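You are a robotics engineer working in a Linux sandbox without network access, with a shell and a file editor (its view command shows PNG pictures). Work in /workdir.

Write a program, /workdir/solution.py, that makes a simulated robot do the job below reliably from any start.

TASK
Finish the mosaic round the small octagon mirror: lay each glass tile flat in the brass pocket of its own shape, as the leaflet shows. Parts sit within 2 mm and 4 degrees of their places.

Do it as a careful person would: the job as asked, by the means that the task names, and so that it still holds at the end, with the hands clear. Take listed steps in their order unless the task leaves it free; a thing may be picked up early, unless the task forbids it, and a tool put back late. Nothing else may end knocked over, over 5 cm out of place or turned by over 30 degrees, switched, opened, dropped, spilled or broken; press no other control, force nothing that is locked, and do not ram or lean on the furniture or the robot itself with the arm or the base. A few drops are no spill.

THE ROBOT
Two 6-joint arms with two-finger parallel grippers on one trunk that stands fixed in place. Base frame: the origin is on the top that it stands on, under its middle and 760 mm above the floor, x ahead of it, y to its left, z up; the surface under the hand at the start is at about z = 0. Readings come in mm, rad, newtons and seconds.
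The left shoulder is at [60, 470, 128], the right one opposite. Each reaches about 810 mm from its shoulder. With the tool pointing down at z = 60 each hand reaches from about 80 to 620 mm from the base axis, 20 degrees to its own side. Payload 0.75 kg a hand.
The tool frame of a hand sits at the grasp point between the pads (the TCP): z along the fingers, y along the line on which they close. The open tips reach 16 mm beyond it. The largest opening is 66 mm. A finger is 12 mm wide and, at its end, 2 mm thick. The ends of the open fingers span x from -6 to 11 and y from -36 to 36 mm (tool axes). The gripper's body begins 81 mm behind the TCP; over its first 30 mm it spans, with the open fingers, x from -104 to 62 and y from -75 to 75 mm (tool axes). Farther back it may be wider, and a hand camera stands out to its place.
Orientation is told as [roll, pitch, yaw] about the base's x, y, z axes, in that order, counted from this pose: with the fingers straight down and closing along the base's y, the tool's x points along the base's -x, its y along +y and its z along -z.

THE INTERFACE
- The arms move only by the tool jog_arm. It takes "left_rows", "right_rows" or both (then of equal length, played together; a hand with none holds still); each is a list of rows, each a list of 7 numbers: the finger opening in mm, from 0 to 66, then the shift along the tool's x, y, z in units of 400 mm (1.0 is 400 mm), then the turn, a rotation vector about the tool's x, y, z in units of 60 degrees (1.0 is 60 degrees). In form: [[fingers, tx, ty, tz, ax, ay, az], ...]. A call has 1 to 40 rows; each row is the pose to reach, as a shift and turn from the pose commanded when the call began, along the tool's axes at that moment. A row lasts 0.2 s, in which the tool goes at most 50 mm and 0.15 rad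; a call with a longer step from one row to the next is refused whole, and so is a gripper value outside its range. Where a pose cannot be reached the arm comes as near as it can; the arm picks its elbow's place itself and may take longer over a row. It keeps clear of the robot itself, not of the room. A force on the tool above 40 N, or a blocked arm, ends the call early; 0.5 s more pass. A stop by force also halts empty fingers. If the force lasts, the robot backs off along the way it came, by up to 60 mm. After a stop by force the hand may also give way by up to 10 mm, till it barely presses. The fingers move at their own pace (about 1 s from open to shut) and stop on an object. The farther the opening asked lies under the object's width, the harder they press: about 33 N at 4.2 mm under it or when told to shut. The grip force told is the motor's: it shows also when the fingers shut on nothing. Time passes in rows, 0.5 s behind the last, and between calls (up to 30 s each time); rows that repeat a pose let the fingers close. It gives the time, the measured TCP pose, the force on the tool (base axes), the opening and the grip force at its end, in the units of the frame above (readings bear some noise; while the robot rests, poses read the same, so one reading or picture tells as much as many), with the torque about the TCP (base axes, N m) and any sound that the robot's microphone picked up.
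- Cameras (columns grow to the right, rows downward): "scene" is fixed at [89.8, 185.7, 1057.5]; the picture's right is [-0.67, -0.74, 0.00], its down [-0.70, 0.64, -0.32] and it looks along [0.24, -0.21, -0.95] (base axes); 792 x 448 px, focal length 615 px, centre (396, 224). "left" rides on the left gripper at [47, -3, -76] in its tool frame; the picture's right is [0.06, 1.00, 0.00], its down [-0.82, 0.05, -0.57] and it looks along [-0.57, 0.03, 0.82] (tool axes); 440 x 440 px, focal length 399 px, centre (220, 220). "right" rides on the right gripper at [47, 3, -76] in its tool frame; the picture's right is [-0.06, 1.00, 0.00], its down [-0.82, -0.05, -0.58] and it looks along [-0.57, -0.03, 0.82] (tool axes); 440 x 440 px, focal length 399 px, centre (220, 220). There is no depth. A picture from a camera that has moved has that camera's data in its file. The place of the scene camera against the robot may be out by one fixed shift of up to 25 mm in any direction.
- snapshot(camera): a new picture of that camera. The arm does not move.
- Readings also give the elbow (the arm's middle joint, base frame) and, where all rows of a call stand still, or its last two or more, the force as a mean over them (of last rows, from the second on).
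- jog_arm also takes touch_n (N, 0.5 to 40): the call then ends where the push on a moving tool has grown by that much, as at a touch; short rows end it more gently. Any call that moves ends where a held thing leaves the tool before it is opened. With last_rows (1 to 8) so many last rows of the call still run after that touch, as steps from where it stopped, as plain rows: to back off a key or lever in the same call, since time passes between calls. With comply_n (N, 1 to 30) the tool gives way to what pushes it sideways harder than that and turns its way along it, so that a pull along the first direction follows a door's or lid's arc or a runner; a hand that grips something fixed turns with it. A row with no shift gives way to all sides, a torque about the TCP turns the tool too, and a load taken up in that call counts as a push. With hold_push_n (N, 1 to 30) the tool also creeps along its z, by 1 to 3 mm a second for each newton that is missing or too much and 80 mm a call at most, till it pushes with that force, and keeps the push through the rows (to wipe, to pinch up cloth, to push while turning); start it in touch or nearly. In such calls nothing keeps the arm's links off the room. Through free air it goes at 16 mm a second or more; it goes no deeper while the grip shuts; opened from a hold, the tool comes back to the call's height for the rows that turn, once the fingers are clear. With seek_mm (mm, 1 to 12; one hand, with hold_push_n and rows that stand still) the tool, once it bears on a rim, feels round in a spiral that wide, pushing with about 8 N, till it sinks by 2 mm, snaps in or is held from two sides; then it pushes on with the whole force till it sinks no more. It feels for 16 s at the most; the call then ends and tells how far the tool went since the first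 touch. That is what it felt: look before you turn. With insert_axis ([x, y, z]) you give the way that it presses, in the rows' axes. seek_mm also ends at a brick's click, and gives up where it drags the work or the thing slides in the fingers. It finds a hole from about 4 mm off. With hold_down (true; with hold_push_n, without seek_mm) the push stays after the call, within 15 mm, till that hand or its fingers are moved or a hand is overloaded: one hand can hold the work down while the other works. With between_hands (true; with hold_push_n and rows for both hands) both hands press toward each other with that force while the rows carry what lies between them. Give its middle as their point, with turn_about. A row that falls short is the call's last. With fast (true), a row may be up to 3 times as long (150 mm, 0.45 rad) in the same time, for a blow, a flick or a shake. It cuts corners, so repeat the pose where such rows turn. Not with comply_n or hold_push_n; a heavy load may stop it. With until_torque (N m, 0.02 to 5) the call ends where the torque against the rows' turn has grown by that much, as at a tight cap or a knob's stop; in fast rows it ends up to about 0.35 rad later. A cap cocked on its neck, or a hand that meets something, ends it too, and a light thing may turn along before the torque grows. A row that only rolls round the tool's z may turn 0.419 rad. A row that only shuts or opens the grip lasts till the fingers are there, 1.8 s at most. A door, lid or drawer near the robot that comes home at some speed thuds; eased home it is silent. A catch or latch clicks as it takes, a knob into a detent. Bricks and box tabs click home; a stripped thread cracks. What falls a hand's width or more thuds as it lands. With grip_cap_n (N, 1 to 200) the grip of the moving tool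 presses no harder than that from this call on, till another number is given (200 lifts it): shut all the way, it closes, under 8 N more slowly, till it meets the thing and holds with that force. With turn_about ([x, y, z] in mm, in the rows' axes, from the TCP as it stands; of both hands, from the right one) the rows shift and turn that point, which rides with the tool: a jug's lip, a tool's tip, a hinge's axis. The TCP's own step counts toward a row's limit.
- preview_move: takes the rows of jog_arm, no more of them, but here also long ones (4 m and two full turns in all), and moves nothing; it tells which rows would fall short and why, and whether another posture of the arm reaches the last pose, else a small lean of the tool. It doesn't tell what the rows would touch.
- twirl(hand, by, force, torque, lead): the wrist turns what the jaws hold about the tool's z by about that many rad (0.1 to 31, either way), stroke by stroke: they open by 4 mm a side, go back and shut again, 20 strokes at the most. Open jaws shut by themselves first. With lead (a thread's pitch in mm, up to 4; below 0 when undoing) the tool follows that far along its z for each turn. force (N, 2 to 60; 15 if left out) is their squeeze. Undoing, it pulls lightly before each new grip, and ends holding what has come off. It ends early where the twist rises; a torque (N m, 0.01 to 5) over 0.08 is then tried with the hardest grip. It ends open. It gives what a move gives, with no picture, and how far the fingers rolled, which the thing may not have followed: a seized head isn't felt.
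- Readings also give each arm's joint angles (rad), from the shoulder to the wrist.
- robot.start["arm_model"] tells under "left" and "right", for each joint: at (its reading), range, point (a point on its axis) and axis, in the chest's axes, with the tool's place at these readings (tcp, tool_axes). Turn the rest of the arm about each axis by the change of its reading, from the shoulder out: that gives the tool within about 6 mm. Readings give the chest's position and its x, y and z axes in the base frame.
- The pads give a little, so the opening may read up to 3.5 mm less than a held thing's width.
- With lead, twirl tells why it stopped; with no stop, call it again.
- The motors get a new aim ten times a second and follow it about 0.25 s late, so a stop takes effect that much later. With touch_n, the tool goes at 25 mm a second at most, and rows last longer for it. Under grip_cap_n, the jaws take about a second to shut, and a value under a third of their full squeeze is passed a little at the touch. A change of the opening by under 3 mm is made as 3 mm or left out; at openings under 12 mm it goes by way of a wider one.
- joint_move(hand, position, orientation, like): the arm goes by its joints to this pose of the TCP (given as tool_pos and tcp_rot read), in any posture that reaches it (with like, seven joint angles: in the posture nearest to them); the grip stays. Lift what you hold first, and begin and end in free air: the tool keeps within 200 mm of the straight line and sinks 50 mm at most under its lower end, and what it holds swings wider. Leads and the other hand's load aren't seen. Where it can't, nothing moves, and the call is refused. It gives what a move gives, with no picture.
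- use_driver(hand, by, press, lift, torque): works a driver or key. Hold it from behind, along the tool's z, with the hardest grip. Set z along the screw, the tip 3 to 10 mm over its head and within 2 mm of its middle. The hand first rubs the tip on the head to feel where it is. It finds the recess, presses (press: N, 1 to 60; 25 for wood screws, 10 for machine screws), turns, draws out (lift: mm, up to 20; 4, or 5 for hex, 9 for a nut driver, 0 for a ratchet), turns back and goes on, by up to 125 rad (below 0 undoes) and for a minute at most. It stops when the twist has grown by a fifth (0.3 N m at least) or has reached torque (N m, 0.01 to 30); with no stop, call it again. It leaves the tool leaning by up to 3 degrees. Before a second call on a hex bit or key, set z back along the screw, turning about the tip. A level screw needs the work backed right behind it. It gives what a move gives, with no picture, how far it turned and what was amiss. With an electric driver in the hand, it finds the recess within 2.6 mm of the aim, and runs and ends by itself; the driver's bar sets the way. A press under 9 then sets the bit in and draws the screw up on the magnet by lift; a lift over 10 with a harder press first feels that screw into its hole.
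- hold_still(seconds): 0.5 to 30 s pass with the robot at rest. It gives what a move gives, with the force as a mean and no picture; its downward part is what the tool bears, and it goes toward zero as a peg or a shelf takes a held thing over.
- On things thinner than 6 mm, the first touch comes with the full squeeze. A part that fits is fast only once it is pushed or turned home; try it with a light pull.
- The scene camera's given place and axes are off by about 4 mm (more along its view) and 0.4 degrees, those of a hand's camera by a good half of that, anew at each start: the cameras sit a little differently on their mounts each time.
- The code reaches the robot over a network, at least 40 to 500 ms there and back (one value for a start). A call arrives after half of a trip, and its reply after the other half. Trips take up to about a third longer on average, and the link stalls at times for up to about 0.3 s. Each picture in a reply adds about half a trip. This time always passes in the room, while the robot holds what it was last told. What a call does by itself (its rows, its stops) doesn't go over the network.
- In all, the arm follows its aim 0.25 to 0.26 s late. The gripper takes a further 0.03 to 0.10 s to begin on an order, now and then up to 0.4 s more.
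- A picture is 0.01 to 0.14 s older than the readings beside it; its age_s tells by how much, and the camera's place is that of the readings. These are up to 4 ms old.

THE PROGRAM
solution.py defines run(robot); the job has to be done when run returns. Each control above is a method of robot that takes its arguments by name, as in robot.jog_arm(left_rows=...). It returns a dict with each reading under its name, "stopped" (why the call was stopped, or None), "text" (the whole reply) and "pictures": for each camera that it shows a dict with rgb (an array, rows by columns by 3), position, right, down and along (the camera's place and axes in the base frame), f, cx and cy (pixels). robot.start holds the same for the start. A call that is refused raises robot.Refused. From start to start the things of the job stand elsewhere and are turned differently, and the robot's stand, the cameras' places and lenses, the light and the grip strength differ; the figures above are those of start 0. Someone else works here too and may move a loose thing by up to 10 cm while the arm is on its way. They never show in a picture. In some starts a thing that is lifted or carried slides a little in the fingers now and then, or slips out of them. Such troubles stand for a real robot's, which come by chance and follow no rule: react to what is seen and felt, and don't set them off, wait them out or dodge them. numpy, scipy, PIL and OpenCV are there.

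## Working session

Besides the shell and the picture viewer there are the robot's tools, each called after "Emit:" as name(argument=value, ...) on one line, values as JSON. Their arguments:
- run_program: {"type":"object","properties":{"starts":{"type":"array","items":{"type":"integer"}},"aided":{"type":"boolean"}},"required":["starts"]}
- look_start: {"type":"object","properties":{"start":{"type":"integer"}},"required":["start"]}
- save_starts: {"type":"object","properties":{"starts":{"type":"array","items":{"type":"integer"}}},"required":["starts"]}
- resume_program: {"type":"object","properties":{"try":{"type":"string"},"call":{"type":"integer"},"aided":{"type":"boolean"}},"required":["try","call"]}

Start 0 reads:
time: 0.0
left_tool_pos: [321.7, 144.0, 221.7]
left_tcp_rot: [0.012, 0.01, -0.005]
left_contact_force: [0.6, 0.3, 0.1]
left_moment: [-0.01, -0.01, -0.03]
left_grip_width: 66.0
left_finger_force: 0.0
left_joint angles: [0.894, 0.213, 0.0, 1.316, 0.002, 1.63, 0.888]
left_elbow: [136.0, 375.2, 408.9]
right_tool_pos: [343.2, -82.0, 221.0]
right_tcp_rot: [-0.014, 0.011, 0.004]
right_contact_force: [-0.2, 0.0, 0.4]
right_moment: [0.0, 0.02, 0.02]
right_grip_width: 66.0
right_finger_force: 0.1
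right_joint angles: [0.941, 0.466, 0.0, 0.932, 0.002, 1.761, 0.935]
right_elbow: [170.9, -317.9, 369.1]
chest position: [0.1, 0.1, 127.9]
chest axes: [[1.0, -0.0002, 0.0], [0.0002, 1.0, 0.0], [0.0, 0.0, 1.0]]
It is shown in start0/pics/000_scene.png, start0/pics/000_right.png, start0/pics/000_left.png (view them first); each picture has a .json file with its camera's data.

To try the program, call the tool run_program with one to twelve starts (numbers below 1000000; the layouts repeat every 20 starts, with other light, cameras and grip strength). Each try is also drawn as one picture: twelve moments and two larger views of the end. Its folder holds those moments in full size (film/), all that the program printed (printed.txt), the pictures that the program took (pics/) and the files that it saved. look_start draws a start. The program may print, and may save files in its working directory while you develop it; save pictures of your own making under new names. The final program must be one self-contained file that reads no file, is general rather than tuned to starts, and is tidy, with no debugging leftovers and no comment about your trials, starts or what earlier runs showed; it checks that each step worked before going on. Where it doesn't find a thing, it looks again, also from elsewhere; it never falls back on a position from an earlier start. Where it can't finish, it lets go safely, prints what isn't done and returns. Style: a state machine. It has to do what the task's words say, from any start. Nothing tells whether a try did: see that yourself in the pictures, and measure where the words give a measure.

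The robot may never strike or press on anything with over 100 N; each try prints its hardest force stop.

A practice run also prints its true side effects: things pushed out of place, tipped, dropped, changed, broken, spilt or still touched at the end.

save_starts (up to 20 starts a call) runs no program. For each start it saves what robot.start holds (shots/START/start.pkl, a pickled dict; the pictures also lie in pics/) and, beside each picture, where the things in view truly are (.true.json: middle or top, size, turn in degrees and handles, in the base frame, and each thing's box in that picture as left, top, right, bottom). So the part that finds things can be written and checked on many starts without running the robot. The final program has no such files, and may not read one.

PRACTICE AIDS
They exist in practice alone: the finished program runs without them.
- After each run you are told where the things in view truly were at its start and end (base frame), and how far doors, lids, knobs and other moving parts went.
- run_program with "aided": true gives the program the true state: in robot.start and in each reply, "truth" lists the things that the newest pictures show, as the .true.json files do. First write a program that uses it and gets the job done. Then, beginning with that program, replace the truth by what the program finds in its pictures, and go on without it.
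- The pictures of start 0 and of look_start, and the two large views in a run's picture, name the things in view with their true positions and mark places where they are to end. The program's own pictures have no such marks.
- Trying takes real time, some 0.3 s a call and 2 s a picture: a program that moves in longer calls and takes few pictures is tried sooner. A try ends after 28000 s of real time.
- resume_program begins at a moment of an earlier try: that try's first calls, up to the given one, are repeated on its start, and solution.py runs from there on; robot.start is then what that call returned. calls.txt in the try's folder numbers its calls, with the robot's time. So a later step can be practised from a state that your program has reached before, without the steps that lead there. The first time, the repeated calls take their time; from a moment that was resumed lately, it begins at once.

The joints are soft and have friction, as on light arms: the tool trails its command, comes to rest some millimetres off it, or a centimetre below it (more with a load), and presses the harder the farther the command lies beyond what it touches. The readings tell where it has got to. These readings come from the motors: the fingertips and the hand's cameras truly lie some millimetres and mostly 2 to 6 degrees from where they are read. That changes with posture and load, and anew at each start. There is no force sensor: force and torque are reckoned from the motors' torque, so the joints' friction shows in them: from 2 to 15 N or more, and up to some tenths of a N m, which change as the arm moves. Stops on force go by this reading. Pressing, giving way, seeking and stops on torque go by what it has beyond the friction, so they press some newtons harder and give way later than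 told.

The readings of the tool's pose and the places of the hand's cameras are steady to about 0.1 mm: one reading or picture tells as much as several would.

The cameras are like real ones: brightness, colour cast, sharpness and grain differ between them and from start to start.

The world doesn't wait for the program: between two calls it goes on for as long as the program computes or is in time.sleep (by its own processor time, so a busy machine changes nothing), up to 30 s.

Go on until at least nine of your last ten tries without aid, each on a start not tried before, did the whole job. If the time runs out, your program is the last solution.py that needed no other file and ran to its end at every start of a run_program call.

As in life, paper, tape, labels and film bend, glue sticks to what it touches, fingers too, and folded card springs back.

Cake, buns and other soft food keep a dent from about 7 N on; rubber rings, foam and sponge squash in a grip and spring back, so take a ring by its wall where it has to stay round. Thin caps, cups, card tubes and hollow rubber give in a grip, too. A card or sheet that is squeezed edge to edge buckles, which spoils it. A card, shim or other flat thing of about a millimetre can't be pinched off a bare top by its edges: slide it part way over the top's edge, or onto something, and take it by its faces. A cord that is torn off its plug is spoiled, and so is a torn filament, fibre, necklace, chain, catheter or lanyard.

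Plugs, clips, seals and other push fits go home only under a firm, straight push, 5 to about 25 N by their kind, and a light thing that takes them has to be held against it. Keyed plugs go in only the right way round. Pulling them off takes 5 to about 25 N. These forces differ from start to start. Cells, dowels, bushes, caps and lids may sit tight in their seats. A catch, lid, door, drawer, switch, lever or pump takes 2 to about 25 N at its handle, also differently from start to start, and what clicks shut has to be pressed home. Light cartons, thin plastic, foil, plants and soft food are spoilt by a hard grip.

```bash
cd /workdir; ls -laR . | head -50; cat start0/pics/*.json; python3 -c "import cv2, numpy, scipy; print(cv2.__version__, numpy.__version__, scipy.__version__)"; nproc; free -g
```

```text
.:
total 16
drwxr-xr-x  4 agent agent 4096 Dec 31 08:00 .
drwxr-xr-x 22 root  root  4096 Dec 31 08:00 ..
drwxr-xr-x  2 agent agent 4096 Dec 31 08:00 pics
drwxr-xr-x  3 agent agent 4096 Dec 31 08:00 start0

./pics:
total 8
drwxr-xr-x 2 agent agent 4096 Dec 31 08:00 .
drwxr-xr-x 4 agent agent 4096 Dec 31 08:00 ..

./start0:
total 12
drwxr-xr-x 3 agent agent 4096 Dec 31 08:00 .
drwxr-xr-x 4 agent agent 4096 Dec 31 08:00 ..
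drwxr-xr-x 2 agent agent 4096 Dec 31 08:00 pics

./start0/pics:
total 1108
drwxr-xr-x 2 agent agent   4096 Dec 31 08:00 .
drwxr-xr-x 3 agent agent   4096 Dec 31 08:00 ..
-rw-r--r-- 1 agent agent    194 Jan  1  1970 000_left.json
-rw-r--r-- 1 agent agent 293496 Jan  1  1970 000_left.png
-rw-r--r-- 1 agent agent    196 Jan  1  1970 000_right.json
-rw-r--r-- 1 agent agent 238443 Jan  1  1970 000_right.png
-rw-r--r-- 1 agent agent    196 Jan  1  1970 000_scene.json
-rw-r--r-- 1 agent agent 576186 Jan  1  1970 000_scene.png
{"position": [275.7, 141.0, 298.0], "right": [-0.0548, 0.9985, 0.014], "down": [0.8229, 0.0372, 0.5669], "along": [0.5656, 0.0425, -0.8236], "f": 399.4, "cx": 220.0, "cy": 220.0, "age_s": 0.042}{"position": [296.2, -78.9, 296.8], "right": [0.0555, 0.9984, -0.0129], "down": [0.8225, -0.0384, 0.5675], "along": [0.5661, -0.042, -0.8232], "f": 399.4, "cx": 220.0, "cy": 220.0, "age_s": 0.051}{"position": [89.8, 185.7, 1057.5], "right": [-0.6708, -0.7417, 0.0], "down": [-0.7034, 0.6361, -0.3171], "along": [0.2352, -0.2127, -0.9484], "f": 615.4, "cx": 396.0, "cy": 224.0, "age_s": 0.097}4.12.0 2.3.5 1.16.1
2
               total        used        free      shared  buff/cache   available
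Mem:               3           0           3           0           0           3
Swap:              0           0           0
```

View /workdir/start0/pics/000_scene.png

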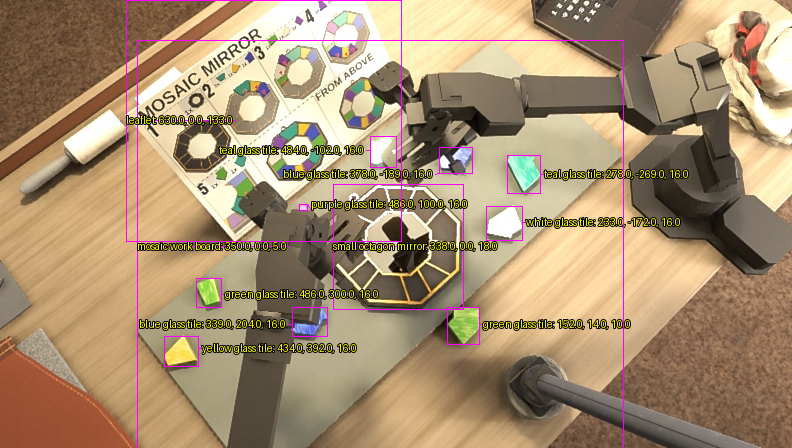

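View /workdir/start0/pics/000_right.png

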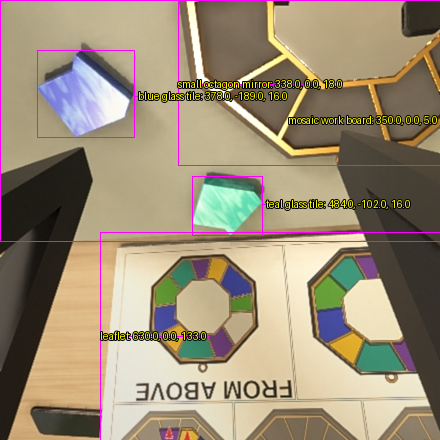

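View /workdir/start0/pics/000_left.png

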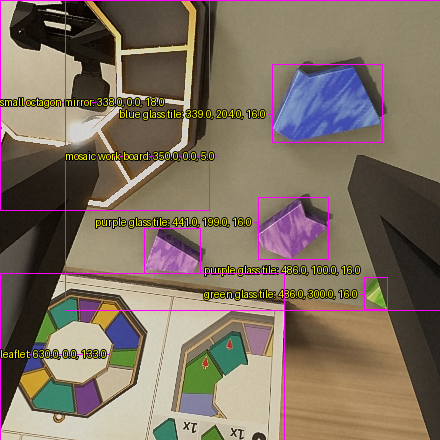

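Emit:
save_starts(starts=[0,1,2,3,4,5,6,7,8,9,10,11,12,13,14,15,16,17,18,19])

```text
shots/0: start.pkl, pics/000_scene.true.json, pics/000_right.true.json, pics/000_left.true.json
shots/1: start.pkl, pics/000_scene.true.json, pics/000_right.true.json, pics/000_left.true.json
shots/2: start.pkl, pics/000_scene.true.json, pics/000_right.true.json, pics/000_left.true.json
shots/3: start.pkl, pics/000_scene.true.json, pics/000_right.true.json, pics/000_left.true.json
shots/4: start.pkl, pics/000_scene.true.json, pics/000_right.true.json, pics/000_left.true.json
shots/5: start.pkl, pics/000_scene.true.json, pics/000_right.true.json, pics/000_left.true.json
shots/6: start.pkl, pics/000_scene.true.json, pics/000_right.true.json, pics/000_left.true.json
shots/7: start.pkl, pics/000_scene.true.json, pics/000_right.true.json, pics/000_left.true.json
shots/8: start.pkl, pics/000_scene.true.json, pics/000_right.true.json, pics/000_left.true.json
shots/9: start.pkl, pics/000_scene.true.json, pics/000_right.true.json, pics/000_left.true.json
shots/10: start.pkl, pics/000_scene.true.json, pics/000_right.true.json, pics/000_left.true.json
shots/11: start.pkl, pics/000_scene.true.json, pics/000_right.true.json, pics/000_left.true.json
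shots/12: start.pkl, pics/000_scene.true.json, pics/000_right.true.json, pics/000_left.true.json
shots/13: start.pkl, pics/000_scene.true.json, pics/000_right.true.json, pics/000_left.true.json
shots/14: start.pkl, pics/000_scene.true.json, pics/000_right.true.json, pics/000_left.true.json
shots/15: start.pkl, pics/000_scene.true.json, pics/000_right.true.json, pics/000_left.true.json
shots/16: start.pkl, pics/000_scene.true.json, pics/000_right.true.json, pics/000_left.true.json
shots/17: start.pkl, pics/000_scene.true.json, pics/000_right.true.json, pics/000_left.true.json
shots/18: start.pkl, pics/000_scene.true.json, pics/000_right.true.json, pics/000_left.true.json
shots/19: start.pkl, pics/000_scene.true.json, pics/000_right.true.json, pics/000_left.true.json
```

```bash
cd /workdir; ls shots/0 shots/0/pics; cat shots/0/pics/000_scene.true.json; echo; python3 -c "
import pickle
d=pickle.load(open('shots/0/start.pkl','rb'))
for k,v in d.items():
    if k=='pictures':
        for c,p in v.items(): print(c,{a:(b if a!='rgb' else b.shape) for a,b in p.items()})
    else: print(k,':',v)
"
```

```text
shots/0:
pics
start.pkl

shots/0/pics:
000_left.json
000_left.png
000_left.true.json
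000_right.json
000_right.png
000_right.true.json
000_scene.json
000_scene.png
000_scene.true.json
{"time_s": 0.0, "things": [{"name": "small octagon mirror", "centre": [338.0, 0.0, 18.0], "size": [224.0, 240.0, 18.0], "yaw": -90.0, "tilt": 0, "foot_top_z": [9.0, 28.0], "box": [333, 184, 463, 309]}, {"name": "blue glass tile", "centre": [378.0, -189.0, 16.0], "size": [51.0, 58.0, 13.0], "yaw": 16.0, "tilt": 0, "foot_top_z": [9.0, 22.0], "box": [439, 147, 472, 173]}, {"name": "yellow glass tile", "centre": [434.0, 392.0, 16.0], "size": [54.0, 53.0, 13.0], "yaw": -145.0, "tilt": 0, "foot_top_z": [9.0, 22.0], "box": [164, 336, 198, 366]}, {"name": "teal glass tile", "centre": [278.0, -269.0, 16.0], "size": [74.0, 49.0, 13.0], "yaw": -20.0, "tilt": 0, "foot_top_z": [9.0, 22.0], "box": [507, 155, 540, 193]}, {"name": "purple glass tile", "centre": [441.0, 199.0, 16.0], "size": [51.0, 57.0, 13.0], "yaw": -152.0, "tilt": 0, "foot_top_z": [9.0, 22.0]}, {"name": "white glass tile", "centre": [233.0, -172.0, 16.0], "size": [59.0, 62.0, 13.0], "yaw": -145.0, "tilt": 0, "foot_top_z": [9.0, 22.0], "box": [486, 206, 522, 240]}, {"name": "green glass tile", "centre": [486.0, 300.0, 16.0], "size": [43.0, 32.0, 13.0], "yaw": 157.0, "tilt": 0, "foot_top_z": [9.0, 22.0], "box": [196, 278, 221, 307]}, {"name": "blue glass tile", "centre": [339.0, 204.0, 16.0], "size": [63.0, 71.0, 13.0], "yaw": 155.0, "tilt": 0, "foot_top_z": [9.0, 22.0], "box": [292, 307, 327, 336]}, {"name": "purple glass tile", "centre": [486.0, 100.0, 16.0], "size": [40.0, 43.0, 13.0], "yaw": -15.0, "tilt": 0, "foot_top_z": [9.0, 22.0], "box": [299, 204, 307, 210]}, {"name": "teal glass tile", "centre": [484.0, -102.0, 16.0], "size": [56.0, 63.0, 13.0], "yaw": -150.0, "tilt": 0, "foot_top_z": [9.0, 22.0], "box": [370, 136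, 396, 167]}, {"name": "green glass tile", "centre": [152.0, 14.0, 10.0], "size": [53.0, 63.0, 13.0], "yaw": -132.0, "tilt": 11, "foot_top_z": [-4.0, 24.0], "box": [447, 307, 479, 344]}, {"name": "mosaic work board", "centre": [350.0, 0.0, 5.0], "size": [860.0, 340.0, 9.0], "yaw": -90.0, "tilt": 0, "foot_top_z": [0.0, 9.0], "box": [137, 40, 623, 448]}, {"name": "leaflet", "centre": [630.0, 0.0, 133.0], "size": [420.0, 193.0, 265.0], "yaw": -90.0, "tilt": 0, "foot_top_z": [0.0, 265.0], "box": [126, 0, 401, 241]}]}
stopped : None
text : time: 0.0
left_tool_pos: [321.7, 144.0, 221.7]
left_tcp_rot: [0.012, 0.01, -0.005]
left_contact_force: [0.6, 0.3, 0.1]
left_moment: [-0.01, -0.01, -0.03]
left_grip_width: 66.0
left_finger_force: 0.0
left_joint angles: [0.894, 0.213, 0.0, 1.316, 0.002, 1.63, 0.888]
left_elbow: [136.0, 375.2, 408.9]
right_tool_pos: [343.2, -82.0, 221.0]
right_tcp_rot: [-0.014, 0.011, 0.004]
right_contact_force: [-0.2, 0.0, 0.4]
right_moment: [0.0, 0.02, 0.02]
right_grip_width: 66.0
right_finger_force: 0.1
right_joint angles: [0.941, 0.466, 0.0, 0.932, 0.002, 1.761, 0.935]
right_elbow: [170.9, -317.9, 369.1]
chest position: [0.1, 0.1, 127.9]
chest axes: [[1.0, -0.0002, 0.0], [0.0002, 1.0, 0.0], [0.0, 0.0, 1.0]]
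time : 0.0
left_tool_pos : [321.7, 144.0, 221.7]
left_tcp_rot : [0.012, 0.01, -0.005]
left_contact_force : [0.6, 0.3, 0.1]
left_moment : [-0.01, -0.01, -0.03]
left_grip_width : 66.0
left_finger_force : 0.0
left_joint angles : [0.894, 0.213, 0.0, 1.316, 0.002, 1.63, 0.888]
left_elbow : [136.0, 375.2, 408.9]
right_tool_pos : [343.2, -82.0, 221.0]
right_tcp_rot : [-0.014, 0.011, 0.004]
right_contact_force : [-0.2, 0.0, 0.4]
right_moment : [0.0, 0.02, 0.02]
right_grip_width : 66.0
right_finger_force : 0.1
right_joint angles : [0.941, 0.466, 0.0, 0.932, 0.002, 1.761, 0.935]
right_elbow : [170.9, -317.9, 369.1]
chest position : [0.1, 0.1, 127.9]
chest axes : [[1.0, -0.0002, 0.0], [0.0002, 1.0, 0.0], [0.0, 0.0, 1.0]]
scene {'position': array([  89.8,  185.7, 1057.5]), 'right': array([-0.6708, -0.7417,  0.    ]), 'down': array([-0.7034,  0.6361, -0.3171]), 'along': array([ 0.2352, -0.2127, -0.9484]), 'f': 615.4, 'cx': 396.0, 'cy': 224.0, 'age_s': 0.097, 'rgb': (448, 792, 3)}
right {'position': array([296.2, -78.9, 296.8]), 'right': array([ 0.0555,  0.9984, -0.0129]), 'down': array([ 0.8225, -0.0384,  0.5675]), 'along': array([ 0.5661, -0.042 , -0.8232]), 'f': 399.4, 'cx': 220.0, 'cy': 220.0, 'age_s': 0.051, 'rgb': (440, 440, 3)}
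left {'position': array([275.7, 141. , 298. ]), 'right': array([-0.0548,  0.9985,  0.014 ]), 'down': array([0.8229, 0.0372, 0.5669]), 'along': array([ 0.5656,  0.0425, -0.8236]), 'f': 399.4, 'cx': 220.0, 'cy': 220.0, 'age_s': 0.042, 'rgb': (440, 440, 3)}
arm_model : {'left': {'at': [0.89396, 0.21258, 0.0, 1.31563, 0.00157, 1.63014, 0.88785], 'range': [[-3.05433, 3.05433], [-1.81514, 1.22173], [0.0, 0.0], [0.03491, 3.10669], [-3.05433, 3.05433], [-1.8326, 2.19911], [-3.05433, 3.05433]], 'point': [[60.0, 470.0, -48.0], [60.0, 470.0, 0.0], [60.0, 470.0, 0.0], [136.1, 375.3, 280.7], [261.3, 219.5, 289.2], [323.8, 141.6, 293.5], [322.6, 142.9, 188.7]], 'axis': [[0.0, 0.0, -1.0], [0.7796, 0.6263, 0.0], [0.0, 0.0, 0.0], [0.7796, 0.6263, 0.0], [-0.6258, 0.7788, -0.0425], [0.7796, 0.6263, -0.0015], [0.0117, -0.0122, 0.9999]], 'slides': [False, False, False, False, False, False, False], 'tcp': [321.6, 144.0, 93.7], 'tool_axes': [[-0.9999, 0.0053, 0.011], [0.0054, 0.9999, 0.0121], [-0.0109, 0.0122, -0.9999]]}, 'right': {'at': [0.93986, 0.4667, 0.0, 0.93166, 0.00105, 1.76069, 0.93532], 'range': [[-3.05433, 3.05433], [-1.81514, 1.22173], [0.0, 0.0], [0.03491, 3.10669], [-3.05433, 3.05433], [-1.8326, 2.19911], [-3.05433, 3.05433]], 'point': [[60.0, -470.0, -48.0], [60.0, -470.0, 0.0], [60.0, -470.0, 0.0], [171.0, -318.1, 241.2], [287.2, -159.0, 275.5], [345.3, -79.4, 292.7], [344.2, -80.8, 187.9]], 'axis': [[0.0, 0.0, 1.0], [-0.8075, 0.5899, 0.0], [0.0, 0.0, 0.0], [-0.8075, 0.5899, 0.0], [0.5811, 0.7955, 0.1717], [-0.8076, 0.5897, 0.0011], [-0.0111, -0.0134, -0.9998]], 'slides': [False, False, False, False, False, False, False], 'tcp': [343.2, -82.1, 93.0], 'tool_axes': [[-0.9999, -0.0038, 0.0104], [-0.0039, 0.9999, -0.0134], [-0.0103, -0.0134, -0.9999]]}}
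```

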